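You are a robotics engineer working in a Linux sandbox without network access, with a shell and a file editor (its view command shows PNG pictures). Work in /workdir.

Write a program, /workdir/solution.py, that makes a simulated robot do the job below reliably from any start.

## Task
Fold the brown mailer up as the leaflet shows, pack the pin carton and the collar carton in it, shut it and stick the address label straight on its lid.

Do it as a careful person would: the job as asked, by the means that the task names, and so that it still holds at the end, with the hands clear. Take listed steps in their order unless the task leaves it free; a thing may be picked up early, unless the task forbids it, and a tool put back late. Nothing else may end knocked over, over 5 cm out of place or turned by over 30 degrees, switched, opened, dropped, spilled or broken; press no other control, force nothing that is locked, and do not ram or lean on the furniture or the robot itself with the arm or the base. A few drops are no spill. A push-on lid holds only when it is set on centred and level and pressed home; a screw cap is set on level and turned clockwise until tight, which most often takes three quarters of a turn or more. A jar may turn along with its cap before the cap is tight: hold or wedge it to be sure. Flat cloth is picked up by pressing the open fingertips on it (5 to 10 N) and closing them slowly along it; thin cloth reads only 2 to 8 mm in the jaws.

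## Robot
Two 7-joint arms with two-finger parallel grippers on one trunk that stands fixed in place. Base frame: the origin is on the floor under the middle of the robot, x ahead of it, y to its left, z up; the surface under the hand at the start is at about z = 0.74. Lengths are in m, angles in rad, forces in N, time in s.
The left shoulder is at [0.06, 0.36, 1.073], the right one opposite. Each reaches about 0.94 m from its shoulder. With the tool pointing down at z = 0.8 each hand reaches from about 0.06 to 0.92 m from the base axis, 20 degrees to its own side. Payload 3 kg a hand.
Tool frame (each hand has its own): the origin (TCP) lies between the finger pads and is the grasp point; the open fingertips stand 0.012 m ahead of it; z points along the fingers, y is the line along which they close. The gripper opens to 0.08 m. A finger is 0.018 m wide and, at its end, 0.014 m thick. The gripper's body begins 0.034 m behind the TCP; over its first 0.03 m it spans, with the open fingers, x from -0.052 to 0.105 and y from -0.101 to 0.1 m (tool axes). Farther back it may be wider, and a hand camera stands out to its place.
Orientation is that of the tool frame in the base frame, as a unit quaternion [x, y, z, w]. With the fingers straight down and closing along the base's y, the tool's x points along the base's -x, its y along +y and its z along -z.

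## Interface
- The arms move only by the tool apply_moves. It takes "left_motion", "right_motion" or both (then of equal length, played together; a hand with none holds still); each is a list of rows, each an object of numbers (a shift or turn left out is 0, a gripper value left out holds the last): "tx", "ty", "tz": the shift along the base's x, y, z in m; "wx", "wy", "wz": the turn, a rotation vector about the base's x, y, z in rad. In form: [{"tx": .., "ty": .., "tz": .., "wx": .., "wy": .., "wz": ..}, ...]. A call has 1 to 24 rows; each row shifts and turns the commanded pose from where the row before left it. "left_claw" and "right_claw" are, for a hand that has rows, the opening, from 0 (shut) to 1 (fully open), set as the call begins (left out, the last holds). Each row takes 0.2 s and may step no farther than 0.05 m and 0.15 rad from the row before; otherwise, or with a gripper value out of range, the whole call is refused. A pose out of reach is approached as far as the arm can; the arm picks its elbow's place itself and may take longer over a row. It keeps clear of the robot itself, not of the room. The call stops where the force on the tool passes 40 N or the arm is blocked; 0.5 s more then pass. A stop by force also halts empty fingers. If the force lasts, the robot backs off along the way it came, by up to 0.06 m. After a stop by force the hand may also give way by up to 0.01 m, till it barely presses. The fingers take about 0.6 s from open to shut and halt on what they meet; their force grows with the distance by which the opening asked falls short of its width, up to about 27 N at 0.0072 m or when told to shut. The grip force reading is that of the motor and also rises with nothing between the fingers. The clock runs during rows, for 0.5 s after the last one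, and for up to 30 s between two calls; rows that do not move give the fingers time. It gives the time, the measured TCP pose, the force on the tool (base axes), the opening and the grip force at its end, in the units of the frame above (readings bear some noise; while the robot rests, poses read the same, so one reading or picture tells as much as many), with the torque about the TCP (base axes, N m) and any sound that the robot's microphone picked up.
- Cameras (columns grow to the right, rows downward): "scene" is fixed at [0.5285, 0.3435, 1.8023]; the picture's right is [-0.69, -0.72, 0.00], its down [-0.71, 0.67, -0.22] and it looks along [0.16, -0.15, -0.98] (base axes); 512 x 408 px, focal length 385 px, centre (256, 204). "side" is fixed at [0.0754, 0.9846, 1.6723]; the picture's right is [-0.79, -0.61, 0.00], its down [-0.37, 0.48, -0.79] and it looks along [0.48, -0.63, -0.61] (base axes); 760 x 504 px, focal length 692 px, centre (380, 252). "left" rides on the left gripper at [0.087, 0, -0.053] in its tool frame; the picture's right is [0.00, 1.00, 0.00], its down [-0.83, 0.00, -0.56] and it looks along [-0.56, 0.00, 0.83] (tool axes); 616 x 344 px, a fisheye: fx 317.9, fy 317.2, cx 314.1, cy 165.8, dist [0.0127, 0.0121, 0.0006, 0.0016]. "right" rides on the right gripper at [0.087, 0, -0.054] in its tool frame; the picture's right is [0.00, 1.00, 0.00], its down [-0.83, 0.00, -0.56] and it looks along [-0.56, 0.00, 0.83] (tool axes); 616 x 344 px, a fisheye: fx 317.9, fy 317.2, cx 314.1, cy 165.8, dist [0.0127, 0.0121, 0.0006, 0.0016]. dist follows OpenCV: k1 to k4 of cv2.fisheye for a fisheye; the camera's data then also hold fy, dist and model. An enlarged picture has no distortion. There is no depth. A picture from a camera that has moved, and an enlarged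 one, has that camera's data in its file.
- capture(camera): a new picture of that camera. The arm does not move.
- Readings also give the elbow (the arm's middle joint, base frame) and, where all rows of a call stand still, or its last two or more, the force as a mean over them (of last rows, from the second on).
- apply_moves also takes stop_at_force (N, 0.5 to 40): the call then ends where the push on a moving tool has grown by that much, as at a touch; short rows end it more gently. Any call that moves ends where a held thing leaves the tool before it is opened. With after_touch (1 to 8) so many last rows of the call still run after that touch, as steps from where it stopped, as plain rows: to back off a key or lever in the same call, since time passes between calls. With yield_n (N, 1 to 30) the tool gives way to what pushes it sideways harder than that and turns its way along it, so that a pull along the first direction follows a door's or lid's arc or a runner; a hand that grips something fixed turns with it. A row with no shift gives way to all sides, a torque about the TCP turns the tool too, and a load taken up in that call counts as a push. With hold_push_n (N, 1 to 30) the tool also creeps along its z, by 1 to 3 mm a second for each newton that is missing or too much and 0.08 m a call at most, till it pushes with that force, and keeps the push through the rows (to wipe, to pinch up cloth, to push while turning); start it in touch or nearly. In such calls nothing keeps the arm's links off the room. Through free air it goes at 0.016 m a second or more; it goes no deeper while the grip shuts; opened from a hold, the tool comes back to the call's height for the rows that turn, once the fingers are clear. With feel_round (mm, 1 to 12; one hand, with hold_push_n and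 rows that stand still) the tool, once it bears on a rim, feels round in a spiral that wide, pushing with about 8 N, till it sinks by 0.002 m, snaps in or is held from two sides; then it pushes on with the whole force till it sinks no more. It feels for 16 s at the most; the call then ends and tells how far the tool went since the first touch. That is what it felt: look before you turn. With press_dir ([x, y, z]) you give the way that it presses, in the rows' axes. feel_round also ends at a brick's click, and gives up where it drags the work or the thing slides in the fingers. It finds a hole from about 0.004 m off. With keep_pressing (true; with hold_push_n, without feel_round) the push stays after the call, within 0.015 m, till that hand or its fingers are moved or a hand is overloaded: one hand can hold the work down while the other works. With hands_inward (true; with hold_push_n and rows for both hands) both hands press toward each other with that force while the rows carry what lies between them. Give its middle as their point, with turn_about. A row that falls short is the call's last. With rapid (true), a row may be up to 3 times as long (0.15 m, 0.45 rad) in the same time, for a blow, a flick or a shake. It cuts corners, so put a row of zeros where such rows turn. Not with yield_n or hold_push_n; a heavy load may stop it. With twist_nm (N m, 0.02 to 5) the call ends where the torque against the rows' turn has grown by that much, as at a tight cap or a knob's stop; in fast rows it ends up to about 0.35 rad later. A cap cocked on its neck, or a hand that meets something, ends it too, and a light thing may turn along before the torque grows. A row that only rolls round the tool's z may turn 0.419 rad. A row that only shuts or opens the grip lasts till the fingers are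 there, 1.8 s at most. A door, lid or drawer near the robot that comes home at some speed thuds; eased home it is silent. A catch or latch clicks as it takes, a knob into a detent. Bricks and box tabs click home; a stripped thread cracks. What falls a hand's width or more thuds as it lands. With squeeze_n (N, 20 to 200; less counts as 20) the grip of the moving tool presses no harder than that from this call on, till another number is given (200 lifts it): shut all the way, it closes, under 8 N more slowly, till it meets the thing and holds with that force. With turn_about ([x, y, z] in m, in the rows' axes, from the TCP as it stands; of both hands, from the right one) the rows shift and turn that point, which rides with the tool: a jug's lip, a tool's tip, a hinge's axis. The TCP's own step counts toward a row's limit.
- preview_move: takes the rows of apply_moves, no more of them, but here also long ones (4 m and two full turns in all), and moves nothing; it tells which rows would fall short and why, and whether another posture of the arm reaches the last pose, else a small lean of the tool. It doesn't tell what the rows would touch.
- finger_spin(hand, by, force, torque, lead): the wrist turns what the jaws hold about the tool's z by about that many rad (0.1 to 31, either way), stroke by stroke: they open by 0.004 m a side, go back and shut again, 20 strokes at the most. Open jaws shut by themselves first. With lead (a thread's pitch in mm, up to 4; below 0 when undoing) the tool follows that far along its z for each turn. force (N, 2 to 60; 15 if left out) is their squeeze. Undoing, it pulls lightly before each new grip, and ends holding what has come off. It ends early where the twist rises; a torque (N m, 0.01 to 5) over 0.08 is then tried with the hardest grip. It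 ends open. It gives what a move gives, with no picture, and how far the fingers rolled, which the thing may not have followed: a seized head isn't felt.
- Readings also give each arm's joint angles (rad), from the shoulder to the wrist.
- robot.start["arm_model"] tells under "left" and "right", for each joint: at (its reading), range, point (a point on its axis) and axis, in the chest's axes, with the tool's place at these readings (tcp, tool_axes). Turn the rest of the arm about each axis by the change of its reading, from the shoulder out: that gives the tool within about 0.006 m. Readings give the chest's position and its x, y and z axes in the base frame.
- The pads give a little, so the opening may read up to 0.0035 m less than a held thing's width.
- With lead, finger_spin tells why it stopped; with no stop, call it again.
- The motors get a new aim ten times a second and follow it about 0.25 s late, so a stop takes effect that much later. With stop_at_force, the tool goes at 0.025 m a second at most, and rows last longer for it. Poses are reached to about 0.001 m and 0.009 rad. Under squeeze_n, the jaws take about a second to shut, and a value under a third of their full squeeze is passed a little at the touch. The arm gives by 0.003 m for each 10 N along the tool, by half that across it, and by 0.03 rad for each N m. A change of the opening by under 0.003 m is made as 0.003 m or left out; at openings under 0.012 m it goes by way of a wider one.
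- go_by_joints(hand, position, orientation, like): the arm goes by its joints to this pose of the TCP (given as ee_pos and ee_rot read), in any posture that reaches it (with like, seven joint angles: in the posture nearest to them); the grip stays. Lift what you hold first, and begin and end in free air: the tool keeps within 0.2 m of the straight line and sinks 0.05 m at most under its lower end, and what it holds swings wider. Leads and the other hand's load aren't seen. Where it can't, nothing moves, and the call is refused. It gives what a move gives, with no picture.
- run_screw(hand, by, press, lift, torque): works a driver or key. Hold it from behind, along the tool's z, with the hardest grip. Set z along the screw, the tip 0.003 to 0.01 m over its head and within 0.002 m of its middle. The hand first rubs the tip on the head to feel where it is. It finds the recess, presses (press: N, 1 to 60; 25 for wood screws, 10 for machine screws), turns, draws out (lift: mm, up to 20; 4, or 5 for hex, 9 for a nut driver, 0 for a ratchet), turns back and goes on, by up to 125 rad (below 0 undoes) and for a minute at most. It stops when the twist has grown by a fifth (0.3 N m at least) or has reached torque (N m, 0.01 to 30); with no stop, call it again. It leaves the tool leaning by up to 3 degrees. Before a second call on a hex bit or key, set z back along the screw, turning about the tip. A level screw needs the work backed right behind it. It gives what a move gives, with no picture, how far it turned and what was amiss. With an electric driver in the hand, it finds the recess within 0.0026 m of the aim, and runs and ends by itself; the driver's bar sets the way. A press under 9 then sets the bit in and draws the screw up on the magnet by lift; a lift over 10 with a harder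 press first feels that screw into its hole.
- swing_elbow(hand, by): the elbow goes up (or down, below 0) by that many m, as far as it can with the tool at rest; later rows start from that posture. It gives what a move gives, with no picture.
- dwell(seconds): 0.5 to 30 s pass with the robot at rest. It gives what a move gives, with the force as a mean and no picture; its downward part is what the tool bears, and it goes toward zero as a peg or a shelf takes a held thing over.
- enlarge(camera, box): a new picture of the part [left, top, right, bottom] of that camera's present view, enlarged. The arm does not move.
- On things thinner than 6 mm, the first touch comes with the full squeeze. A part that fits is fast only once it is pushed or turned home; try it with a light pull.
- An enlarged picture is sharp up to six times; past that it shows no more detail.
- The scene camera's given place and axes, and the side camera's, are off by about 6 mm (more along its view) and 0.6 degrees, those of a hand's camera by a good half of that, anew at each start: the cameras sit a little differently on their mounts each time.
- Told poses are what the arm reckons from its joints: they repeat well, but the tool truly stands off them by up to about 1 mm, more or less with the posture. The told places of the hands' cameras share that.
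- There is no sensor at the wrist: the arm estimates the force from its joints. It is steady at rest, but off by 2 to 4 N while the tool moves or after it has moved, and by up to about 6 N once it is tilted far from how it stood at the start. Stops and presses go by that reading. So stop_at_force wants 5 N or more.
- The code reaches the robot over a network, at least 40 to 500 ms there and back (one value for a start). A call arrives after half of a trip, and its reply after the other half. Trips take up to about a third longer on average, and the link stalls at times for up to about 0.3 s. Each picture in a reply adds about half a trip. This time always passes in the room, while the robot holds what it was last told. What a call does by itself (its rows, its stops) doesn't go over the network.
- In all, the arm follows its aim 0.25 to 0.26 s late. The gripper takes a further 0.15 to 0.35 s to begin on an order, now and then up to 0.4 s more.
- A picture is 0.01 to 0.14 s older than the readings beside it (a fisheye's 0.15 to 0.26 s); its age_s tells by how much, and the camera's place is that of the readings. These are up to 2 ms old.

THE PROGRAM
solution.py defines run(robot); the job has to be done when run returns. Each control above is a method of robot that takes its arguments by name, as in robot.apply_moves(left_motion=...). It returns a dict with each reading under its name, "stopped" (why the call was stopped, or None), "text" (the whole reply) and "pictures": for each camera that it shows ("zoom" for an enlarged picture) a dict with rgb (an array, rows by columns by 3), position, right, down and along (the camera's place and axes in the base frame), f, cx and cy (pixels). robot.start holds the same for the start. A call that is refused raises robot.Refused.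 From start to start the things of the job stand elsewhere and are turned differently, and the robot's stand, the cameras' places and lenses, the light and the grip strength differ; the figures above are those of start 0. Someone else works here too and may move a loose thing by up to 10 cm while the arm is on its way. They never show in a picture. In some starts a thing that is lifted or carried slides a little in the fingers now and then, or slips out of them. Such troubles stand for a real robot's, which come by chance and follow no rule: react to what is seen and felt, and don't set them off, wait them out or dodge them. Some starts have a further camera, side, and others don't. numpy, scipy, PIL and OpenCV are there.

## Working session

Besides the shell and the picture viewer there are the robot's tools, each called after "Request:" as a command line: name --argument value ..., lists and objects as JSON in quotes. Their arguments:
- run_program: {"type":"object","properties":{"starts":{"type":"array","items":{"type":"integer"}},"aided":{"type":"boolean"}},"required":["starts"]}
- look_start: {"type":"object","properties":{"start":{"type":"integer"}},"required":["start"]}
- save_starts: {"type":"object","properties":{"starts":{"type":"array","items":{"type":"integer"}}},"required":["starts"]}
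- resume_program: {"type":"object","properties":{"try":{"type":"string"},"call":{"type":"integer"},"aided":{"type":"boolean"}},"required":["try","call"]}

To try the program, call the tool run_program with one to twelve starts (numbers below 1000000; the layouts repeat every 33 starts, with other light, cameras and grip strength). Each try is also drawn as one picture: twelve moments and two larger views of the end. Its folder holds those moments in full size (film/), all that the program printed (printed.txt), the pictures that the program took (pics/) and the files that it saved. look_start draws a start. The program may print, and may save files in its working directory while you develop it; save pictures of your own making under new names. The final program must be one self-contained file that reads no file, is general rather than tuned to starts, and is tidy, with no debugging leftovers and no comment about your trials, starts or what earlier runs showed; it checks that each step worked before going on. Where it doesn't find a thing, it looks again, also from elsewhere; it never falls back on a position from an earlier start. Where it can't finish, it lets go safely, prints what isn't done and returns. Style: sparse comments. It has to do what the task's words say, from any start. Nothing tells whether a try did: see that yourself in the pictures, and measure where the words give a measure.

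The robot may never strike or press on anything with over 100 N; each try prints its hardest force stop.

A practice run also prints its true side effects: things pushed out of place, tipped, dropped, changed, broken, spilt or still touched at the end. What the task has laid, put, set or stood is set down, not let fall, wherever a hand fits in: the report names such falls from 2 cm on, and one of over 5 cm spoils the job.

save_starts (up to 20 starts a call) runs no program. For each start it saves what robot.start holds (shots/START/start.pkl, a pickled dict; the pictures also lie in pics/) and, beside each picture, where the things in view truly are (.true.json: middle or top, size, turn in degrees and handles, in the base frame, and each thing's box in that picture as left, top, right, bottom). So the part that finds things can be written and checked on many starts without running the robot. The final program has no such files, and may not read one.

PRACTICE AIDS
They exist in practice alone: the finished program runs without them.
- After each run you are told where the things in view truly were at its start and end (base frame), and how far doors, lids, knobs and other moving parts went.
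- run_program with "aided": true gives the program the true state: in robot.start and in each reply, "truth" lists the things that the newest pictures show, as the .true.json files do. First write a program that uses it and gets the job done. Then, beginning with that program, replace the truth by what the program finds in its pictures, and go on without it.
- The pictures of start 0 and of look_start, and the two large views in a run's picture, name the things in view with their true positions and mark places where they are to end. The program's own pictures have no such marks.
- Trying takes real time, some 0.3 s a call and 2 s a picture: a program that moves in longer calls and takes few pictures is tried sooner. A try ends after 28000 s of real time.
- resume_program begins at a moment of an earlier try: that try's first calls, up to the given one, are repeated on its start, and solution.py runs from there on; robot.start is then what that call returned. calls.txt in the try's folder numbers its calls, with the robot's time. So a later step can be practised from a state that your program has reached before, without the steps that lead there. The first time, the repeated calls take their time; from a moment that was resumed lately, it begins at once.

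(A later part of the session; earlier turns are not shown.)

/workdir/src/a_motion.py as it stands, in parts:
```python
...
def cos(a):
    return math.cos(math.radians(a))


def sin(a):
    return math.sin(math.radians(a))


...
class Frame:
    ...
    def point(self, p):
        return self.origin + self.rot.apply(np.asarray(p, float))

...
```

```bash
cd /workdir; cat src/w1.py src/w3.py src/w4.py src/r.py; cat src/w2.py
```

```text
def lift_edge(A, hand, M, hinge, length, pose_at):
    """Raises a flat panel by friction on its cut edge, then gets the fingertips under it.

    pose_at(out, z, lean) is the pose with the fingertips' edge that far out from the box's middle.
    """
    def on_arc(r, a, z0):
        return pose_at(hinge + r * cos(a), z0 + r * sin(a), 0)

    def under(a, lean, depth, overlap):
        r = length - overlap
        return pose_at(hinge + r * cos(a) - depth * sin(lean), 1.5 + r * sin(a) - depth * cos(lean), lean)

    A.move({hand: pose_at(hinge + length + 6, 6, 0)}, speed=100, rest=1)
    A.sync(hand)
    A.touch_down(hand, 12)
    z0 = M.local(A.at(hand))[2] + 0.3
    A.move({hand: on_arc(length + 4, 0, z0)}, speed=10)
    A.move({hand: on_arc(length - 5, 0, z0)}, speed=10, rest=1); rep(A, M, f'push z0={z0:.1f}')
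    A.move({hand: [on_arc(length - 5, a, z0) for a in range(7, 43, 7)]}, speed=15, rest=3); rep(A, M, 'up')
    A.move({hand: [on_arc(length + 20, 42, z0), pose_at(hinge + length + 10, 25, 15), under(12, 15, 9, -8)]}, speed=50); rep(A, M, 'off')
    A.move({hand: [under(12, 15, 9, 3), under(20, 25, 10, 3), under(30, 30, 12, 2), under(38, 30, 15, 1)]}, speed=20); rep(A, M, 'under')


def fold_front(A, M):
    def pose_at(out, z, lean):
        return M.pose([0, -out, z], hand_rot(-90, lean), TIP_AHEAD)

    def behind(a):
        r, lean = 50, np.interp(a, [30, 60, 90, 150], [30, 45, 50, 35])
        return pose_at(51.4 + r * cos(a) + 1.5 * sin(a), 1.5 + r * sin(a) - 1.5 * cos(a), lean)

    hold = lambda z: M.pose([0, 44, z], hand_rot(90, 30), TIP_BEHIND)
    A.move({"left": hold(100), "right": pose_at(125, 100, 0)}, jaws={"left": 60, "right": 48})
    A.move({"left": hold(8)}); A.touch_down("left", 10); A.press("left"); rep(A, M, 'hold')
    lift_edge(A, "right", M, 51.4, 62.6, pose_at)
    A.move({"right": [behind(a) for a in range(40, 141, 10)]}, speed=40); rep(A, M, '140')
    A.move({"right": [behind(a) for a in range(144, 157, 3)]}, speed=15); A.wait(4); rep(A, M, '164')
    A.move({"right": [behind(a) for a in range(150, 69, -10)]}, speed=40); rep(A, M, 'back')
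    A.move({"right": [pose_at(100, 60, 40), pose_at(110, 130, 0)]})
    A.rise("left", 100); rep(A, M, 'free')


def fold_back(A, M):
    def pose_at(out, z, lean):
        return M.pose([0, out, z], hand_rot(90, lean), TIP_AHEAD)

    def behind(a):
        r, lean = 52, np.interp(a, [90, 150], [50, 35])
        return pose_at(51.4 + r * cos(a) + 1.5 * sin(a), 1.5 + r * sin(a) - 1.5 * cos(a), lean)

    hold = lambda z: M.pose([-156, 0, z], hand_rot(180, 30), TIP_BEHIND)
    A.move({"left": pose_at(280, 100, 0), "right": hold(130)}, jaws={"left": 40, "right": 70})
    A.move({"right": hold(8)}); A.touch_down("right", 10); A.press("right", 30); rep(A, M, 'hold')
    lift_edge(A, "left", M, 214.2, 55.8, pose_at)
    swing = [pose_at(*p) for p in ((242, 49, 35), (220, 101, 40), (168, 156, 45), (116, 181, 45))]
    A.move({"left": swing}, speed=70); A.wait(3); rep(A, M, 'swing', 'bw lid tf')
    A.move({"left": [pose_at(170, 158, 45), pose_at(225, 120, 45), pose_at(245, 100, 45)]}, speed=70); rep(A, M, 'let go', 'bw lid tf')
    for y, z, lean in ((240, 47, 45), (185, 28, 45), (150, 28, 45), (120, 30, 46), (95, 38, 50), (70, 50, 52)):
        A.move({"left": pose_at(y, z, lean)}, speed=60); rep(A, M, f'{y},{z}', 'bw lid tf')
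    A.move({"left": [behind(a) for a in range(80, 141, 10)]}, speed=40); rep(A, M, '140')
    A.move({"left": [behind(a) for a in range(144, 157, 3)]}, speed=15); A.wait(4); rep(A, M, '164')
    zoom(A, 'side', M.point([0, 0, 50]), 250, 'z0')
    A.move({"left": [behind(a) for a in range(150, 69, -10)]}, speed=40); rep(A, M, 'back')
    A.move({"left": [pose_at(170, 70, 45), pose_at(200, 150, 0)]})
    A.rise("right", 100); rep(A, M, 'free')
    zoom(A, 'side', M.point([0, 0, 50]), 250, 'z1')




SIDE_HAND = {1: "right", -1: "left"}


def wall_pinch(M, s, z=48, lean=35):
    """Across the front wall, from its end on side s."""
    return M.pose([s * 52, -HALF_Y - 1, z], hand_rot(90 - 90 * s, lean))


def take_wall(A, M, s, lean=35, then=()):
    hand = SIDE_HAND[s]
    path = [wall_pinch(M, s, z, lean) for z in (130, 48)]
    A.ready(hand, path + list(then))
    A.move({hand: path[0]}, jaws={hand: 40})
    A.move({hand: path[1]}, speed=80, rest=1)
    return A.grip(hand, 0, rest=5)


def leave_wall(A, hand):
    A.grip(hand, 30)
    A.move({hand: A.shifted(hand, [0, 0, 60])})


def turn_box(A, M, F):
    frames = [Frame(*(M.origin + (F.origin - M.origin) * t), M.yaw + wrap(F.yaw - M.yaw) * t) for t in np.linspace(0, 1, 10)[1:]]
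    path = [wall_pinch(G, -1, 48.5, 0) for G in frames]
    take_wall(A, M, -1, 0, path)
    A.move({"left": path}, speed=60, spin=25, rest=2); rep(A, F, 'turned')
    leave_wall(A, "left")


def start_back_ear(A, M, s):
    hand = SIDE_HAND[s]
    pose = lambda u, y, z=28: M.pose([s * u, y, z], hand_rot(90 - 90 * s, 40, 90 - 105 * s), TIP_AHEAD)
    A.ready(hand, [pose(190, 36, 130), pose(114, 36), pose(104, -6)])
    A.move({hand: pose(190, 36, 130)}, jaws={hand: 80})
    A.move({hand: [pose(150, 36), pose(114, 36)]}, speed=80)
    A.move({hand: pose(114, 20)}, speed=30)
    A.move({hand: [pose(112, 8), pose(104, -8), pose(98, -12)]}, speed=30, jaws={hand: 40}); rep(A, M, 'pushed')
    A.wait(3)
    A.move({hand: [pose(112, 5), pose(150, 5), pose(190, 0, 130)]}, speed=80); rep(A, M, 'out')


def fold_ear(A, M, s, end, peak=150):
    """end is 1 for the back ear, -1 for the front ear."""
    hand = SIDE_HAND[s]

    def behind(a, r=37, z=0):
        lean = np.interp(a, [25, 60, 90], [28, 22, 16]) if end > 0 else 0
        off = 1.5 + 7 * abs(sin(a)) + 9 * abs(cos(a))
        p = [s * (EAR_X + r * cos(a) + off * sin(a)), end * (HALF_Y + 1 - r * sin(a) + off * cos(a)), z + (32 if end > 0 else 24)]
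        return M.pose(p, hand_rot(-90, lean), (0, s * 47, 12))

    tag = ('r' if s > 0 else 'l') + ('b' if end > 0 else 'f') + 'e'
    only = 'fw bw lid ' + tag
    first = 25 if end > 0 else -35
    p, q = behind(first)
    over = p + M.rot.apply([s * 30, -20, 100]), q
    A.ready(hand, [over] + [behind(a) for a in (first, 60, 100, peak)])
    A.move({hand: over}, jaws={hand: 80})
    A.move({hand: [(p + M.rot.apply([s * 25, 0, 0]), q), (p, q)] if end > 0 else (p, q)}, speed=80)
    rep(A, M, 'start', only)
    for lo, hi in ((-15, 15), (35, 60), (75, 105), (120, 135), (142, peak)):
        if hi > first + 5:
            A.move({hand: [behind(a) for a in np.linspace(lo, hi, 3)]}, speed=40); rep(A, M, f'{hi}', only)
    A.wait(4); rep(A, M, 'held', only); joints(A)
    A.move({hand: [behind(a) for a in range(peak - 15, 59, -15)]}, speed=50); rep(A, M, 'back', only)
    p, q = behind(60)
    A.move({hand: (p + M.rot.apply([s * 30, -20 * (end > 0), 110]), q)}); rep(A, M, 'free', only)


def hold_down(A, hand, pose_at, force=25, opening=0):
    """pose_at(height) is the hand's pose that far over the spot."""
    A.ready(hand, [pose_at(80), pose_at(0)])
    A.move({hand: pose_at(80)}, jaws={hand: opening})
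    A.move({hand: pose_at(5)}, speed=100)
    A.touch_down(hand, 10)
    A.press(hand, force)


def raise_side(A, M, s):
    hand = SIDE_HAND[s]

    def pose_at(out, z, lean):
        return M.pose([s * out, -28, z], hand_rot(90 - 90 * s, lean), TIP_AHEAD)

    def behind(a, r=116):
        return pose_at(HALF_X + r * cos(a), 1.5 + r * sin(a), np.interp(a, [20, 50], [33, 45]))

    only = 'fw bw row rwt riw low lwt liw rbe rfe lbe lfe'
    A.ready(hand, [pose_at(230, 100, 0), pose_at(230, 5, 0), pose_at(205, 25, 30), behind(60), behind(105)])
    A.move({hand: pose_at(230, 100, 0)}, jaws={hand: 0})
    lift_edge(A, hand, M, 156, END_X - 156, pose_at)
    for lo, hi in ((20, 40), (50, 70), (80, 104)):
        A.move({hand: [behind(a) for a in np.linspace(lo, hi, 3)]}, speed=60); rep(A, M, f'{hi}', only)
    A.wait(3)
    A.move({hand: [behind(a) for a in (90, 75, 60, 45)] + [pose_at(215, 110, 40)]}, speed=70); rep(A, M, 'let go', only)


def roll_side(A, M, s):
    hand = SIDE_HAND[s]

    def pad_at(u, z, opening):
        return M.pose([s * (u + opening / 2), -8, z], hand_rot(-90))

    def behind(a, r=36):
        return pad_at(85 - r * sin(a) + np.interp(a, [70, 90], [15.5, 0]), 68 + r * cos(a), 80)

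    only = 'fw bw row rwt riw low lwt liw rbe rfe lbe lfe'
    A.ready(hand, [pad_at(200, 104, 80), behind(90), pad_at(80, 24, 10)])
    A.move({hand: [pad_at(200, 200, 80), pad_at(200, 95, 80)]}, jaws={hand: 80})
    A.move({hand: [pad_at(150, 104, 80), behind(0)]}, speed=50); rep(A, M, 'up', only)
    A.move({hand: [behind(a) for a in range(15, 91, 15)]}, speed=30); rep(A, M, '90', only)
    A.grip(OTHER[hand], 30)
    A.move({OTHER[hand]: A.shifted(OTHER[hand], M.rot.apply([-s * 80, 0, 100]))})
    A.move({hand: pad_at(50, 66, 52)}, speed=25, jaws={hand: 52})
    A.move({hand: pad_at(52, 45, 52)}, speed=25); rep(A, M, '45', only)
    A.move({hand: pad_at(56, 30, 40)}, speed=25, jaws={hand: 40})
    A.move({hand: pad_at(68, 24, 24)}, speed=25, jaws={hand: 24}); rep(A, M, '24', only)
    A.move({hand: pad_at(78.5, 24, 13)}, speed=25, jaws={hand: 13}, rest=3); rep(A, M, '13', only)
    for z in (20, 17, 14):
        A.move({hand: pad_at(78.5, z, 13)}, speed=10, rest=2); rep(A, M, f'z{z}', only)
    A.grip(hand, 0, 6); rep(A, M, 'shut', only)
    A.grip(hand, 40); rep(A, M, 'open', only)
    A.move({hand: pad_at(65, 130, 40)}); rep(A, M, 'free', only)


def square_back(A, M, hand, s):
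    pose = lambda y, z: M.pose([s * 50, y, z], hand_rot(90 - 90 * s))
    A.ready(hand, [pose(65, 250), pose(-10, 195)])
    A.move({hand: [pose(68, 250), pose(68, 195)]}, jaws={hand: 80}, speed=100)
    A.move({hand: pose(-8, 195)}, speed=60, rest=3); rep(A, M, 'squared', 'fw bw lid tf')
    A.move({hand: pose(45, 195)}, speed=25); rep(A, M, 'eased', 'fw bw lid tf')
    A.move({hand: pose(45, 260)})


def run(robot):
    A = Arms(Spy(robot)); A.wait(0.5); M = Frame(569, 171, 740, -90); s = 1; hand = "right"
    only = 'fw bw row rwt riw rbe rfe'
    def pad_at(u, z, opening):
        return M.pose([s * (u + opening / 2), -8, z], hand_rot(-90))
    rep(A, M, 'begin', only)
    for z in (22, 20, 18, 16, 14, 12, 10):
        A.move({hand: pad_at(65, z, 40)}, speed=10, rest=2); rep(A, M, f'z{z} {M.local(A.at(hand))[2]:.1f}', only)
        if A.force(hand)[2] > 30: break
    A.move({hand: pad_at(65, 130, 40)}); rep(A, M, 'free', only)
    A.ready("right", [M.pose([250, -50, 300], hand_rot(-90))]); rep(A, M, 'free', only)
    zoom(A, 'side', M.point([s * 75, 0, 25]), 70, 'zz')
    done()


def nook_point(nook, yaw, gap):
    x, y, sx, sy = nook
    wide, deep = 9 * abs(cos(yaw)) + 14 * abs(sin(yaw)), 9 * abs(sin(yaw)) + 14 * abs(cos(yaw))
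    return np.array([x + sx * (wide + gap), y + sy * (deep + gap), 0])


def cage(A, M, nooks, places):
    def pose(hand, F, gap, z):
        p = F.point(nook_point(nooks[hand], F.yaw, gap)); p[2] = z
        return Frame(0, 0, 0, 0).pose(p, hand_rot(180))
    A.move({h: pose(h, M, 6, 840) for h in HANDS}, jaws={h: 0 for h in HANDS})
    A.move({h: pose(h, M, 6, 746) for h in HANDS}, speed=100, rest=1); A.sync(*HANDS)
    z = {}
    for h in HANDS:
        A.touch_down(h, 10); z[h] = A.at(h)[2] + 1.3
        A.move({h: pose(h, M, 6, z[h])})
    print(z)
    A.move({h: pose(h, M, 1.5, z[h]) for h in HANDS}, speed=20); rep(A, M, 'caged')
    for F in places:
        Fs = [Frame(*(M.origin + (F.origin - M.origin) * t), M.yaw + (F.yaw - M.yaw) * t) for t in np.linspace(0, 1, 8)[1:]]
        A.move({h: [pose(h, G, 1.5, z[h]) for G in Fs] for h in HANDS}, speed=25, stop_at_force=10); rep(A, F, 'moved')
        print('   tip z', [float(round(A.at(h)[2] - z[h], 1)) for h in HANDS]); M = F; print(A.last['stopped'])
    A.move({h: [pose(h, M, 5, z[h] + 1), pose(h, M, 5, 840)] for h in HANDS}); rep(A, M, 'free')
```

```bash
cd /workdir; ls runs | tail -8; ls runs/029*; ls runs/029*/film runs/029*/pics | head -40; cat dev/clear.py; python3 - <<'E'
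import json
t=json.load(open('shots/8/pics/'+[f for f in __import__('os').listdir('shots/8/pics') if 'scene' in f and 'true' in f][0]))
print(json.dumps(t)[:4500])
E
```

```text
022_start8
023_start8
024_start8
025_start8
026_start8
027_start8
028_start8
029_start8
calls.txt
film
film.png
pics
printed.txt
solution.py
zz.png
runs/029_start8/film:
00_465s.png
01_465s.png
02_465s.png
03_490s.png
04_490s.png
05_490s.png
06_490s.png
07_490s.png
08_490s.png
09_502s.png
10_502s.png
11_502s.png

runs/029_start8/pics:
257_side.json
257_side.png
258_zoom.json
258_zoom.png
import sys
exec(open('/workdir/src/a_motion.py').read()); exec(open('/workdir/src/b_model.py').read())
from scipy.spatial import ConvexHull
def _fill(poly, step=2.5):
    P=np.array(poly,np.float32); out=[]
    for a,b in zip(P,np.roll(P,-1,0)):
        n=int(np.linalg.norm(b-a)/step)+1; out+=[a+(b-a)*t/n for t in range(n)]
    for x in np.arange(P[:,0].min(),P[:,0].max(),step):
        for y in np.arange(P[:,1].min(),P[:,1].max(),step):
            if cv2.pointPolygonTest(P,(float(x),float(y)),False)>0: out.append((x,y))
    return np.c_[np.array(out),np.zeros(len(out))]
FILL={n:_fill(p[3]) for n,p in PANELS.items()}
def slab(*levels):
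    return np.array([(x,y,12-b) for b,x0,x1,y0,y1 in levels for x in (x0,x1) for y in (y0,y1)],float)
def parts(w):
    h=w/2; c=[(45*cos(a),45*sin(a),12-b) for a in range(0,360,30) for b in (110,300)]
    return {'f+':slab((0,-9,9,h,h+14),(46,-10,10,h,h+26)),'f-':slab((0,-9,9,-h-14,-h),(46,-10,10,-h-26,-h)),
      'body':slab((46,-20,20,-88,88),(55,-32,32,-100,100),(110,-32,32,-100,100)),'block':slab((58,-52,-30,-18,18),(130,-52,-30,-18,18)),
      'cam':slab((63,72,97,-15,15),(80,70,105,-15,15),(92,80,100,-15,15)),'rod':slab((70,30,87,-6,6),(85,30,87,-6,6)),'wrist':np.array(c)}
def nm(n): return n if isinstance(n,str) else n[0].replace(' ','_')+'+-'[n[1]<0]
def clearance(pose,w,folds,limit=5):
    p,q=pose; out=[]; L={n:q.inv().apply(folded(n,F,folds)-p) for n,F in FILL.items()}
    for k,V in parts(w).items():
        E=ConvexHull(V).equations
        z=(q.apply(V)+p)[:,2].min()
        if z<limit: out.append((z,k,'table'))
        for n,X in L.items():
            d=(X@E[:,:3].T+E[:,3]).max(1).min()-1.5
            if d<limit: out.append((d,k,nm(n)))
    return ' '.join(f'{k}/{n}:{d:.0f}' for d,k,n in sorted(out))
M0=Frame(0,0,0,0)
{"time_s": 0.0, "things": [{"name": "brown mailer", "centre": [0.588, 0.051, 0.741], "size": [0.176, 0.103, 0.003], "yaw": -1.0, "tilt": 0, "foot_top_z": [0.74, 0.743], "box": [239, 185, 291, 254]}, {"name": "pin carton", "centre": [0.532, 0.484, 0.75], "size": [0.086, 0.048, 0.02], "yaw": -138.0, "tilt": 0, "foot_top_z": [0.74, 0.76]}, {"name": "brown mailer inside", "top": [0.588, 0.055, 0.743], "size": [0.132, 0.076], "yaw": -1.0}, {"name": "collar carton", "centre": [0.434, 0.456, 0.749], "size": [0.07, 0.044, 0.019], "yaw": 104.0, "tilt": 0, "foot_top_z": [0.74, 0.759], "box": [99, 293, 130, 321]}, {"name": "address label", "centre":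 [0.576, -0.245, 0.815], "size": [0.056, 0.076, 0.0], "yaw": -90.0, "tilt": 0, "foot_top_z": [0.815, 0.816]}, {"name": "brown mailer left front ear", "centre": [0.479, -0.029, 0.741], "handles": [[0.462, -0.025, 0.741]], "moves": "turns", "axis": [0.02, 1.0, 0.0], "pivot": [0.502, -0.031, 0.741], "now": -0.0, "shut_open": [90.0, 0.0], "box": [292, 243, 315, 263]}, {"name": "brown mailer tuck flap", "centre": [0.592, 0.293, 0.741], "handles": [[0.592, 0.313, 0.741]], "moves": "turns", "axis": [1.0, -0.02, 0.0], "pivot": [0.591, 0.265, 0.741], "now": -0.0, "shut_open": [90.0, 0.0], "box": [159, 206, 187, 262]}, {"name": "brown mailer front wall", "centre": [0.587, -0.031, 0.741], "moves": "turns", "axis": [-1.0, 0.02, 0.0], "pivot": [0.587, 0.0, 0.741], "now": 0.0, "shut_open": [90.0, 0.0], "box": [282, 201, 307, 246]}, {"name": "brown mailer left outer wall", "centre": [0.468, 0.053, 0.741], "moves": "turns", "axis": [0.02, 1.0, 0.0], "pivot": [0.5, 0.053, 0.741], "now": -0.0, "shut_open": [90.0, 0.0], "box": [251, 247, 296, 279]}, {"name": "brown mailer left wall top", "centre": [0.433, 0.054, 0.741], "moves": "turns", "axis": [0.02, 1.0, 0.0], "pivot": [0.437, 0.054, 0.741], "now": -0.0, "shut_open": [90.0, 0.0], "box": [257, 271, 295, 281]}, {"name": "brown mailer left lid wing", "centre": [0.49, 0.217, 0.741], "handles": [[0.468, 0.227, 0.741]], "moves": "turns", "axis": [0.02, 1.0, 0.0], "pivot": [0.513, 0.215, 0.741], "now": 0.0, "shut_open": [90.0, 0.0], "box": [190, 255, 225, 280]}, {"name": "brown mailer lid", "centre": [0.59, 0.216, 0.741], "moves": "turns", "axis": [1.0, -0.02, 0.0], "pivot": [0.59, 0.166, 0.741], "now": -0.0, "shut_open": [90.0, 0.0], "box": [179, 198, 226, 262]}, {"name": "brown mailer left inner wall", "centre": [0.399, 0.054, 0.741], "handles":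 [[0.376, 0.054, 0.741]], "moves": "turns", "axis": [0.02, 1.0, 0.0], "pivot": [0.43, 0.054, 0.741], "now": -0.0, "shut_open": [90.0, 0.0], "box": [257, 274, 299, 305]}, {"name": "brown mailer right front ear", "centre": [0.694, -0.032, 0.741], "handles": [[0.711, -0.028, 0.741]], "moves": "turns", "axis": [-0.02, -1.0, 0.0], "pivot": [0.672, -0.034, 0.741], "now": -0.0, "shut_open": [90.0, 0.0], "box": [276, 165, 298, 178]}, {"name": "brown mailer left back ear", "centre": [0.482, 0.134, 0.741], "handles": [[0.465, 0.131, 0.741]], "moves": "turns", "axis": [0.02, 1.0, 0.0], "pivot": [0.504, 0.136, 0.741], "now": 0.0, "shut_open": [90.0, 0.0], "box": [227, 253, 253, 274]}, {"name": "label feeder", "centre": [0.621, -0.245, 0.777], "size": [0.12, 0.118, 0.075], "yaw": -90.0, "tilt": 0, "foot_top_z": [0.74, 0.815], "box": [379, 151, 405, 193]}]}
```

View /workdir/runs/029_start8/zz.png

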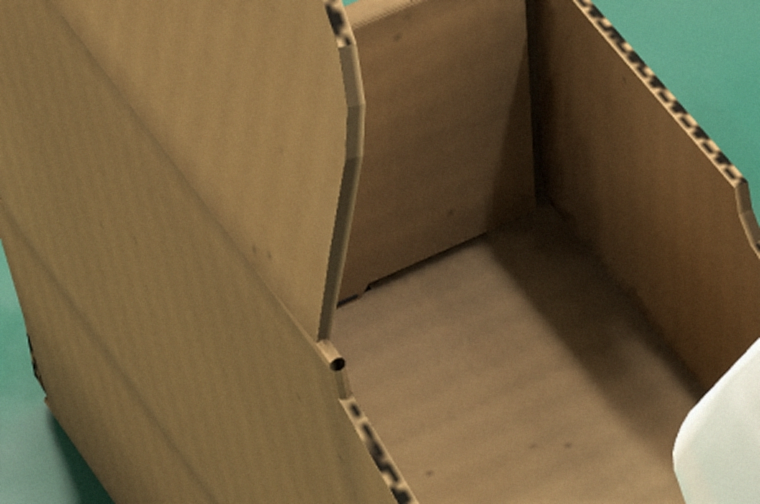

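View /workdir/runs/029_start8/film.png

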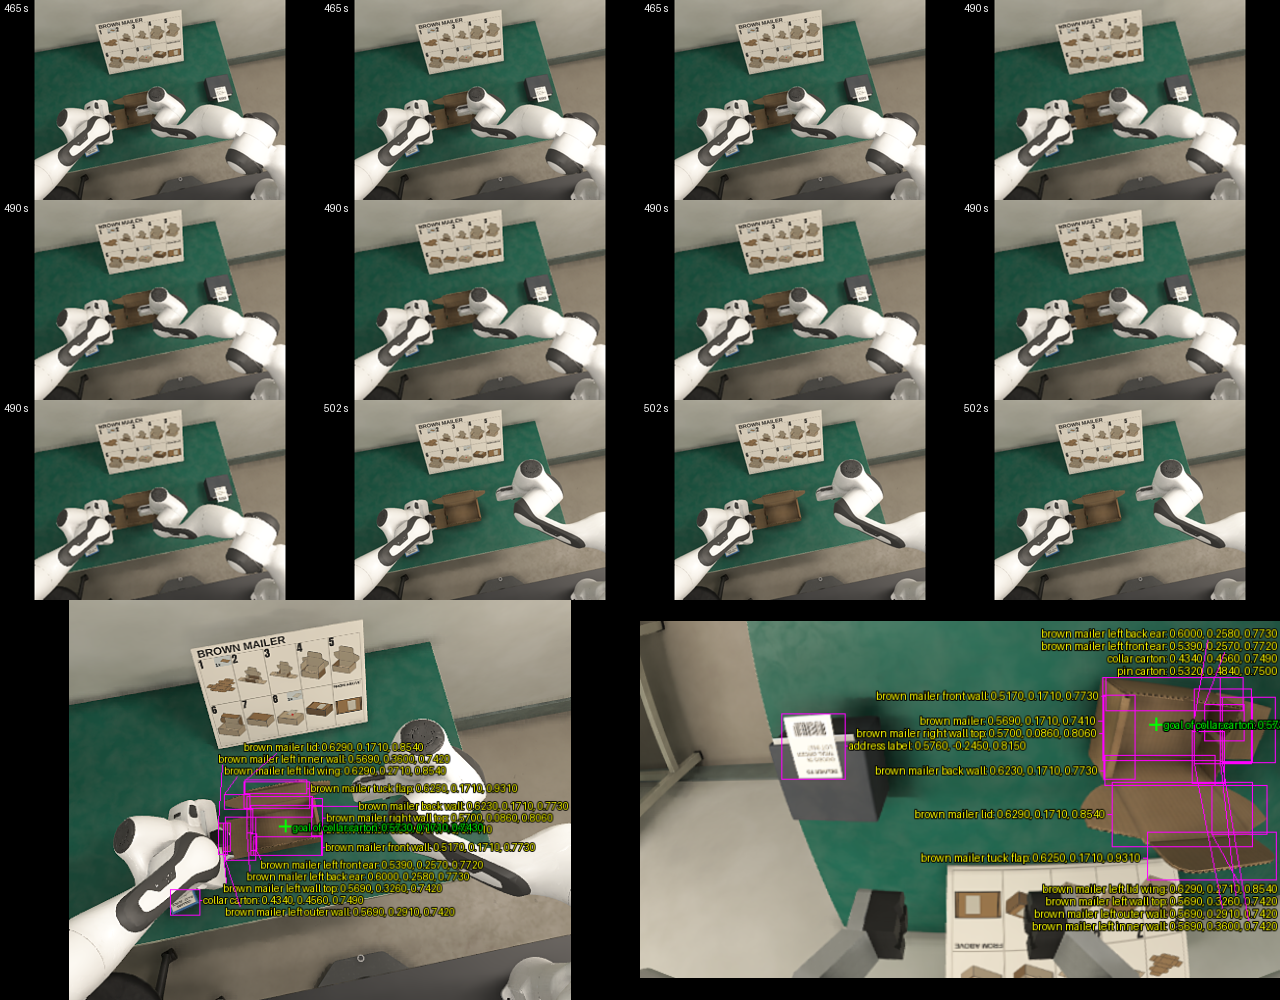

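```bash
cd /workdir; grep -v '^[ .]*$' runs/029_start8/printed.txt | cut -c1-230; echo; grep -v '^[ .]*$' runs/028_start8/printed.txt | cut -c1-230; echo;  grep -v '^[ .]*$' runs/027_start8/printed.txt | cut -c1-230
```

```text
[1] begin t=483 L e[0 0 0] F[-0 -2 1] w30 R e[0 0 0] F[2 -1 1] w40 M 0,0,1 0 t0 bw=86 fw=88 rfe=90 riw=109 row=90 rwt=70
[2] z22 21.7 t=485 L e[0 -0 0] F[-0 -2 1] w30 R e[-0 -0 -0] F[2 -5 10] w40 M 0,0,1 0 t0 bw=86 fw=88 rfe=90 riw=109 row=90 rwt=70
[3] z20 21.6 t=487 L e[-0 -0 0] F[-0 -2 1] w30 R e[-1 -0 2] F[4 -5 14] w40 M 0,0,1 0 t0 bw=86 fw=88 rfe=90 riw=108 row=90 rwt=70
[4] z18 21.8 t=488 L e[0 -0 0] F[0 -2 1] w30 R e[-1 0 4] F[5 -7 18] w40 M 0,0,1 0 t0 bw=86 fw=88 rfe=90 riw=109 row=90 rwt=70
[5] z16 21.8 t=490 L e[0 -0 0] F[-0 -2 1] w30 R e[-1 0 6] F[5 -7 21] w40 M 0,0,1 0 t0 bw=86 fw=88 rfe=90 riw=109 row=90 rwt=70
[6] z14 21.7 t=491 L e[0 -1 0] F[-0 -2 1] w30 R e[-1 0 8] F[7 -9 25] w40 M 0,0,1 0 t0 bw=86 fw=88 rfe=90 riw=108 row=90 rwt=70
[7] z12 21.5 t=493 L e[0 -0 0] F[-0 -2 1] w30 R e[-2 1 10] F[9 -11 30] w40 M 0,0,1 0 t0 bw=86 fw=88 rfe=90 riw=108 row=90 rwt=70
[8] z10 21.4 t=495 L e[0 -0 0] F[0 -2 1] w30 R e[-2 1 11] F[8 -12 33] w40 M 0,0,1 0 t0 bw=86 fw=88 rfe=90 riw=108 row=90 rwt=70
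[9] free t=496 L e[0 0 -0] F[-0 -2 1] w30 R e[0 -0 -6] F[1 -0 -1] w40 M 0,0,1 0 t0 bw=86 fw=88 rfe=90 riw=108 row=90 rwt=70
[11] free t=500 L e[0 0 -0] F[-0 -1 0] w30 R e[0 0 0] F[1 0 -1] w40 M 0,0,1 0 t0 bw=86 fw=88 rfe=90? riw=108? row=90? rwt=70

[1] begin t=468 L e[0 0 0] F[-0 -2 1] w30 R e[0 0 0] F[-1 -1 2] w23 M 0,0,1 0 t0 bw=86 fw=88 rbe=89 rfe=89 riw=64 row=89 rwt=97
[2] 19 t=470 L e[0 0 0] F[-0 -2 1] w30 R e[1 0 -1] F[2 -2 2] w21 M 2,-0,2 0 t0 bw=86 fw=88 rbe=89 rfe=89 riw=74 row=89 rwt=90
[3] 14 t=472 L e[0 0 0] F[-0 -2 1] w30 R e[0 1 -1] F[1 -0 2] w17 M 3,1,3 0 t1 bw=86 fw=88 rbe=89 rfe=90 riw=88 row=90 rwt=80
[4] shut t=473 L e[-0 0 0] F[-0 -2 1] w30 R e[0 -0 -2] F[2 -1 1] w9 M 0,0,2 0 t0 bw=86 fw=88 rbe=90 rfe=90 riw=110 row=90 rwt=70
[7] down t=477 L e[-0 -0 0] F[-0 -2 1] w30 R e[0 0 4] F[6 -5 12] w9 M 0,0,1 0 t0 bw=86 fw=88 rbe=90 rfe=90 riw=110 row=90 rwt=70
[8] 12 t=480 L e[0 0 0] F[-0 -2 1] w30 R e[0 0 4] F[2 -1 0] w12 M 0,1,1 0 t0 bw=86 fw=88 rbe=90 rfe=90 riw=109 row=90 rwt=70
[9] open t=482 L e[0 0 0] F[-0 -2 1] w30 R e[0 0 4] F[2 -1 0] w40 M 0,1,1 0 t0 bw=86 fw=88 rbe=90 rfe=90 riw=109 row=90 rwt=70
[10] free t=484 L e[0 -0 0] F[-0 -2 1] w30 R e[1 -0 -1] F[1 -1 -0] w40 M 0,1,1 0 t0 bw=86? fw=88 rbe=90 rfe=90 riw=109 row=90 rwt=70

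[6] holding t=388 L e[-0 0 5] F[2 -4 19] w3 R e[-1 -1 0] F[1 1 0] w30 M -0,-1,2 0 t0 bw=78 fw=90
[12] push z0=0.6 t=401 L e[-3 1 6] F[-5 -2 1] w3 R e[3 1 -0] F[10 0 2] w0 M -3,0,2 0 t0 bw=77 fw=90 lbe=87 lfe=88 rbe=87? rfe=88 tf=17?
[13] up t=406 L e[-3 1 6] F[-7 -2 1] w3 R e[2 1 1] F[7 0 3] w0 M -3,0,2 0 t0 bw=77 fw=90 lbe=87 lfe=88 rbe=87 rfe=88 riw=28 rwt=14 tf=17?
[14] off t=409 L e[0 0 6] F[1 -0 -1] w3 R e[0 -0 -1] F[1 1 -0] w0 M 0,0,2 0 t0 bw=77 fw=90 lbe=87 lfe=88 rbe=87? rfe=88 riw=9 tf=17?
[15] under t=412 L e[-1 1 6] F[-2 0 2] w3 R e[1 0 0] F[3 1 3] w0 M -1,0,2 0 t0 bw=77 fw=90 lbe=87 lfe=88 rbe=87 rfe=88 riw=24 row=2 rwt=11 tf=17?
[16] 40 t=414 L e[-0 1 5] F[-1 -1 2] w3 R e[-0 0 -0] F[1 0 1] w0 M 0,0,2 0 t0 bw=77 fw=90 lbe=87 lfe=88 rbe=87 rfe=88 riw=20 row=28 rwt=9
[17] 70 t=416 L e[-1 1 5] F[0 0 1] w3 R e[-0 1 -0] F[3 -1 3] w0 M 0,0,2 0 t0 bw=77? fw=90 lbe=87 lfe=88 rbe=87 rfe=88 riw=19 row=59 rwt=8
[18] 104 t=419 L e[-1 1 5] F[-1 -0 1] w3 R e[-0 0 0] F[2 1 3] w0 M 0,0,2 0 t0 bw=77? fw=90 lbe=87 lfe=88 rbe=90 rfe=90 riw=22 row=90 rwt=11
[20] let go t=427 L e[-0 1 5] F[-0 -0 0] w3 R e[-0 0 -0] F[1 -1 2] w0 M 0,0,2 0 t0 bw=77 fw=90 lbe=87 lfe=88 rbe=90? rfe=88 riw=11 row=90?
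[24] squared t=438 L e[-0 0 5] F[1 -2 1] w3 R e[0 0 0] F[2 -0 0] w80 M 0,0,2 0 t0 bw=89 fw=90 lid=6 tf=20
[25] eased t=442 L e[-0 1 5] F[1 -0 1] w3 R e[-0 -1 -0] F[0 -1 0] w80 M 0,0,2 0 t0 bw=87 fw=90 tf=18
[30] up t=452 L e[-0 1 5] F[1 0 1] w3 R e[-0 -0 -0] F[4 1 1] w80 M 0,0,1 0 t0 bw=85? fw=90 lbe=87 lfe=88 rbe=89 rfe=89 riw=15 row=85 rwt=5
[31] 90 t=456 L e[-1 1 5] F[0 -1 2] w3 R e[-0 -0 0] F[3 -1 1] w80 M -1,0,2 0 t0 bw=85? fw=90 lbe=87 lfe=88 rbe=90 rfe=90 riw=22 row=90 rwt=67
[35] 45 t=464 L e[-0 0 5] F[-0 -2 1] w30 R e[-0 -0 0] F[1 -0 2] w52 M -1,0,1 0 t0 bw=85 fw=88 lbe=87? lfe=88 rbe=89 rfe=89 riw=29 row=88 rwt=97
[37] 24 t=466 L e[-0 0 5] F[-0 -2 1] w30 R e[-1 -0 1] F[-1 -1 2] w23 M 0,0,1 0 t0 bw=86 fw=88 lbe=87? lfe=88 rbe=90 rfe=89 riw=64 row=89 rwt=98
[38] 13 t=469 L e[-0 0 5] F[-0 -2 1] w30 R e[1 0 2] F[2 -1 4] w16 M 4,1,1 0 t0 bw=86 fw=88 lbe=87? lfe=88 rbe=90 rfe=90 riw=95 row=90 rwt=74
[39] z20 t=470 L e[-0 -0 5] F[-0 -2 1] w30 R e[1 0 6] F[7 -5 14] w16 M 4,1,1 0 t0 bw=86 fw=88 lbe=87? lfe=88 rbe=90 rfe=90 riw=96 row=90 rwt=74
[40] z17 t=472 L e[-0 -0 5] F[-0 -2 1] w30 R e[1 1 7] F[7 -6 16] w16 M 4,1,1 0 t0 bw=86 fw=88 lbe=87? lfe=88 rbe=90 rfe=90 riw=97 row=90 rwt=74
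[41] z14 t=474 L e[-0 -0 5] F[-0 -2 1] w30 R e[0 1 8] F[5 -3 17] w16 M 4,1,1 0 t0 bw=86 fw=88 lbe=87? lfe=88 rbe=90 rfe=90 riw=97 row=90 rwt=73
[42] shut t=477 L e[-0 -0 5] F[-0 -2 1] w30 R e[2 2 8] F[9 -4 16] w11 M 3,1,1 0 t0 bw=86 fw=88 lbe=87? lfe=87 rbe=90 rfe=90 riw=107 row=90 rwt=70
[43] open t=480 L e[-0 0 5] F[-0 -2 1] w30 R e[2 1 8] F[0 -1 -1] w40 M 3,1,1 0 t0 bw=86 fw=88 lbe=87? lfe=87 rbe=90 rfe=90 riw=109 row=90 rwt=70
[44] free t=481 L e[-0 0 5] F[-0 -2 1] w30 R e[0 -1 -1] F[0 1 -2] w40 M 3,1,1 0 t0 bw=86? fw=88 lbe=87? lfe=87 rbe=90 rfe=90 riw=109 row=90 rwt=70
[50] end t=490 L e[0 0 0] F[-0 0 -1] w30 R e[-0 -0 0] F[-0 -0 1] w40 M 3,1,1 0 t0 bw=86? fw=88? lbe=86? lfe=87 rbe=90 rfe=90 riw=109 row=90 rwt=70 tf=17
[55] holding t=503 L e[0 -0 0] F[-1 1 -0] w30 R e[1 0 6] F[3 -1 16] w3 M 0,0,2 0 t0 bw=86 fw=90
[61] push z0=0.6 t=516 L e[-3 1 0] F[-8 2 -0] w0 R e[4 1 6] F[8 -0 4] w3 M 3,1,2 0 t0 bw=86 fw=90 lbe=86? lfe=87? rbe=90 rfe=90 riw=108 row=90 rwt=70 tf=17?
[62] up t=521 L e[-2 1 1] F[-8 1 4] w0 R e[4 1 6] F[9 -1 4] w3 M 3,-0,2 0 t0 bw=86 fw=90 lbe=86? lfe=87 liw=28 lwt=14 rbe=90 rfe=90 riw=107 row=90 rwt=70 tf=17?
[63] off t=524 L e[0 -0 0] F[-1 1 0] w0 R e[1 1 5] F[1 -0 2] w3 M 0,0,2 0 t0 bw=86 fw=90 lbe=86? lfe=87? liw=10 rbe=90 rfe=90 riw=107 row=90 rwt=70 tf=17?
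[64] under t=527 L e[-1 0 0] F[-2 1 2] w0 R e[2 1 6] F[4 1 3] w3 M 1,1,2 0 t0 bw=86 fw=90 lbe=86? lfe=87 liw=25 low=2 lwt=11 rbe=89 rfe=90 riw=107 row=90 rwt=70 tf=17?
[65] 40 t=529 L e[-0 1 0] F[-1 0 -0] w0 R e[1 1 6] F[1 1 4] w3 M 0,0,2 0 t0 bw=86 fw=90 lbe=86? lfe=87 liw=20 low=29 lwt=8 rbe=89 rfe=90 riw=107 row=90 rwt=70
[66] 70 t=531 L e[0 -0 -0] F[2 -0 0] w0 R e[1 1 6] F[2 1 4] w3 M 0,0,2 0 t0 bw=86? fw=90 lbe=86? lfe=87 liw=20 low=59 lwt=8 rbe=89 rfe=90 riw=106 row=90 rwt=70
[67] 104 t=534 L e[-6 3 3] F[-12 1 7] w0 R e[4 2 6] F[8 -1 4] w4 M 9,7,1 -6 t0 bw=86? fw=91 lbe=86? lfe=90 liw=17 low=90 lwt=6 rbe=89 rfe=90 riw=106 row=90 rwt=70
[69] let go t=542 L e[-0 0 -0] F[-0 -1 1] w0 R e[0 1 6] F[2 -1 2] w3 M 0,0,2 0 t0 bw=88 fw=90 lbe=86? lfe=90? liw=11 low=90? rbe=89 rfe=90 riw=105 row=90 rwt=70
[73] up t=553 L e[0 -0 0] F[-1 1 -1] w80 R e[0 1 6] F[2 -0 1] w3 M 0,0,2 0 t0 bw=88? fw=90 lbe=87? lfe=89 liw=15 low=86 lwt=5 rbe=89 rfe=89 riw=82 row=86 rwt=58
[74] 90 t=557 L e[0 -0 1] F[-1 -1 1] w80 R e[1 1 6] F[4 -0 1] w3 M 0,0,2 0 t0 bw=88? fw=90 lbe=90 lfe=90 liw=23 low=90 lwt=66 rbe=89? rfe=89 riw=82 row=86 rwt=58
[78] 45 t=564 L e[1 0 0] F[1 -0 1] w52 R e[0 1 5] F[0 1 2] w30 M 5,3,1 1 t0 bw=87 fw=88 lbe=89 lfe=89 liw=44 low=87 lwt=86 rbe=89? rfe=89? riw=64 row=86? rwt=52
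[80] 24 t=568 L e[1 1 0] F[-0 -0 4] w24 R e[0 1 5] F[0 1 2] w30 M -1,2,1 0 t0 bw=87 fw=88 lbe=89 lfe=89 liw=63 low=89 lwt=98 rbe=89? rfe=89? riw=63 row=86? rwt=52
[81] 13 t=570 L e[-0 1 1] F[0 0 3] w18 R e[0 1 5] F[0 1 2] w30 M -5,2,1 0 t0 bw=87 fw=88 lbe=90 lfe=90 liw=86 low=90 lwt=81 rbe=89? rfe=89? riw=63 row=86? rwt=52
[82] z20 t=572 L e[-0 1 5] F[0 -3 12] w18 R e[0 1 5] F[0 1 1] w30 M -5,2,1 0 t0 bw=87 fw=88 lbe=90 lfe=90 liw=88 low=90 lwt=79 rbe=89? rfe=89? riw=63 row=86? rwt=52
[83] z17 t=573 L e[-0 1 8] F[-2 -2 19] w18 R e[0 1 5] F[0 1 2] w30 M -5,2,1 0 t0 bw=87 fw=88 lbe=90 lfe=90 liw=90 low=90 lwt=78 rbe=89? rfe=89? riw=63 row=86? rwt=52
[84] z14 t=575 L e[-1 2 8] F[-3 -2 19] w16 R e[0 1 5] F[0 1 1] w30 M -5,2,1 0 t0 bw=87 fw=88 lbe=90 lfe=90 liw=96 low=90 lwt=74 rbe=89? rfe=89? riw=63 row=86? rwt=52
[85] shut t=578 L e[-2 2 8] F[-4 -2 18] w14 R e[0 1 5] F[0 1 1] w30 M -4,3,1 0 t0 bw=87 fw=88 lbe=89 lfe=89 liw=101 low=90 lwt=72 rbe=89? rfe=89? riw=63 row=86? rwt=52
[86] open t=581 L e[-3 1 8] F[2 0 -1] w40 R e[0 1 5] F[0 1 2] w30 M -3,2,1 0 t0 bw=86 fw=88 lbe=89 lfe=89 liw=90 low=88 lwt=70 rbe=89? rfe=89? riw=63 row=86? rwt=52
[87] free t=582 L e[0 1 0] F[1 0 1] w40 R e[0 1 5] F[-0 1 1] w30 M -15,1,1 -1 t0 bw=86? fw=88? lbe=86 lfe=88 liw=60 low=51 lwt=54 rbe=89? rfe=89? riw=63 row=86? rwt=52
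[92] end t=592 L e[1 1 -0] F[1 0 -1] w40 R e[0 0 0] F[2 -0 -0] w30 M -15,1,1 -1 t0 bw=86? fw=88? lbe=86 lfe=88 liw=60 low=51 lwt=54 rbe=87? rfe=88? riw=63 row=50? rwt=52 tf=17
```

```bash
cd /workdir; python3 - <<'E'
from PIL import Image, ImageEnhance
im=Image.open('runs/029_start8/zz.png').crop((320,240,440,330)).resize((960,720),Image.BICUBIC)
im=im.point(lambda v:min(255,int(255*(v/255)**0.6*1.2)))
im.save('dev/b.png')
E
ls runs/*/*.png | grep -v film | head -80; ls dev/*.py; cat dev/rect.py | head -40
```

```text
runs/004_start2/z_blank.png
runs/004_start2/z_blankA.png
runs/004_start2/z_blankB.png
runs/004_start2/z_feed.png
runs/004_start2/z_leaf.png
runs/004_start2/z_leafA.png
runs/004_start2/z_leafB.png
runs/005_start18/h0.png
runs/005_start18/h1.png
runs/005_start18/h2.png
runs/005_start18/h3.png
runs/005_start18/h4.png
runs/005_start18/h5.png
runs/005_start18/h6.png
runs/006_start18/s0.png
runs/007_start18/s0.png
runs/008_start18/s0.png
runs/009_start18/s0.png
runs/009_start18/s1.png
runs/010_start18/c0.png
runs/010_start18/c1.png
runs/013_start20/s0.png
runs/015_start20/c0.png
runs/016_start20/c0.png
runs/018_start8/z0.png
runs/018_start8/z1.png
runs/020_start8/z0.png
runs/020_start8/z1.png
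runs/021_start8/z0.png
runs/021_start8/z1.png
runs/022_start8/zrbe.png
runs/022_start8/zrfe.png
runs/022_start8/zz.png
runs/023_start8/zrbe.png
runs/023_start8/zrfe.png
runs/023_start8/zz.png
runs/024_start8/zz.png
runs/025_start8/z0.png
runs/025_start8/z1.png
runs/025_start8/zz.png
runs/026_start8/z1.png
runs/026_start8/zz.png
runs/027_start8/zz-1.png
runs/027_start8/zz1.png
runs/028_start8/z1.png
runs/028_start8/zz.png
runs/029_start8/zz.png
dev/clear.py
dev/e1.py
dev/e2.py
dev/e3.py
dev/e4.py
dev/e5.py
dev/e6.py
dev/e7.py
dev/e8.py
dev/geom.py
dev/kin.py
dev/lib0.py
dev/rect.py
dev/t1.py
dev/table.py
dev/tile.py
import pickle,numpy as np,cv2
Z=pickle.load(open('runs/004_start2/zooms.pkl','rb'))
c=np.array([0.637,0.24]);a=np.radians(-171)
def rect(p,x0,x1,y0,y1,s):
    xs=np.arange(x0,x1,1/s);ys=np.arange(y1,y0,-1/s)
    X,Y=np.meshgrid(xs/1000,ys/1000)
    P=np.stack([c[0]+np.cos(a)*X-np.sin(a)*Y,c[1]+np.sin(a)*X+np.cos(a)*Y,0*X+0.743],-1)-p['position']
    z=P@p['along']
    u=p['cx']+p['f']*(P@p['right'])/z; v=p['cy']+p['f']*(P@p['down'])/z
    im=cv2.remap(p['rgb'],u.astype(np.float32),v.astype(np.float32),cv2.INTER_CUBIC)
    for x in range(-260,261,20):
        if x0<=x<x1: 
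            cv2.line(im,(int((x-x0)*s),0),(int((x-x0)*s),im.shape[0]),(255,255,255),1); cv2.putText(im,str(x),(int((x-x0)*s)+2,12),0,0.4,(255,255,0))
    for y in range(-200,300,20):
        if y0<=y<y1:
            cv2.line(im,(0,int((y1-y)*s)),(im.shape[1],int((y1-y)*s)),(255,255,255),1); cv2.putText(im,str(y),(0,int((y1-y)*s)-2),0,0.4,(255,255,0))
    return im
cv2.imwrite('dev/a.png',rect(Z['blank'],-250,250,-140,300,3)[...,::-1])
```

View /workdir/dev/b.png

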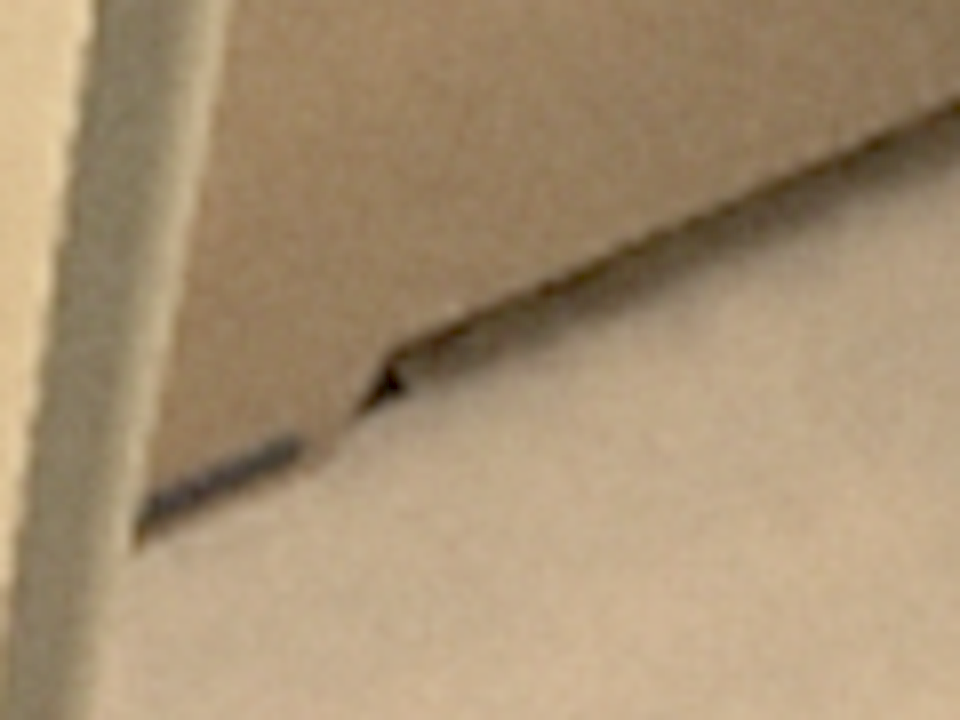

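```bash
cd /workdir; python3 - <<'E'
import pickle,numpy as np,cv2
Z=pickle.load(open('runs/004_start2/zooms.pkl','rb'))
print({k:(v['rgb'].shape,v['f']) for k,v in Z.items()})
c=np.array([0.637,0.24]);a=np.radians(-171)
def rect(p,x0,x1,y0,y1,s):
    xs=np.arange(x0,x1,1/s);ys=np.arange(y1,y0,-1/s)
    X,Y=np.meshgrid(xs/1000,ys/1000)
    P=np.stack([c[0]+np.cos(a)*X-np.sin(a)*Y,c[1]+np.sin(a)*X+np.cos(a)*Y,0*X+0.743],-1)-p['position']
    z=P@p['along']
    u=p['cx']+p['f']*(P@p['right'])/z; v=p['cy']+p['f']*(P@p['down'])/z
    return cv2.remap(p['rgb'],u.astype(np.float32),v.astype(np.float32),cv2.INTER_CUBIC)
ims=[rect(Z[k],x0,x0+180,-40,40,6) for k in ('blankA','blankB') for x0 in (-240,60)]
ims=[i for i in ims if i.mean()>30][:2]
cv2.imwrite('dev/a.png',np.vstack(ims)[...,::-1])
E
```

```text
{'leafA': ((408, 512, 3), 1606.2), 'leafB': ((408, 512, 3), 1472.4), 'leaf': ((408, 512, 3), 1081.6), 'blank': ((408, 512, 3), 929.9), 'blankA': ((408, 512, 3), 1766.8), 'blankB': ((408, 512, 3), 1766.8), 'feed': ((408, 512, 3), 2208.5)}
```

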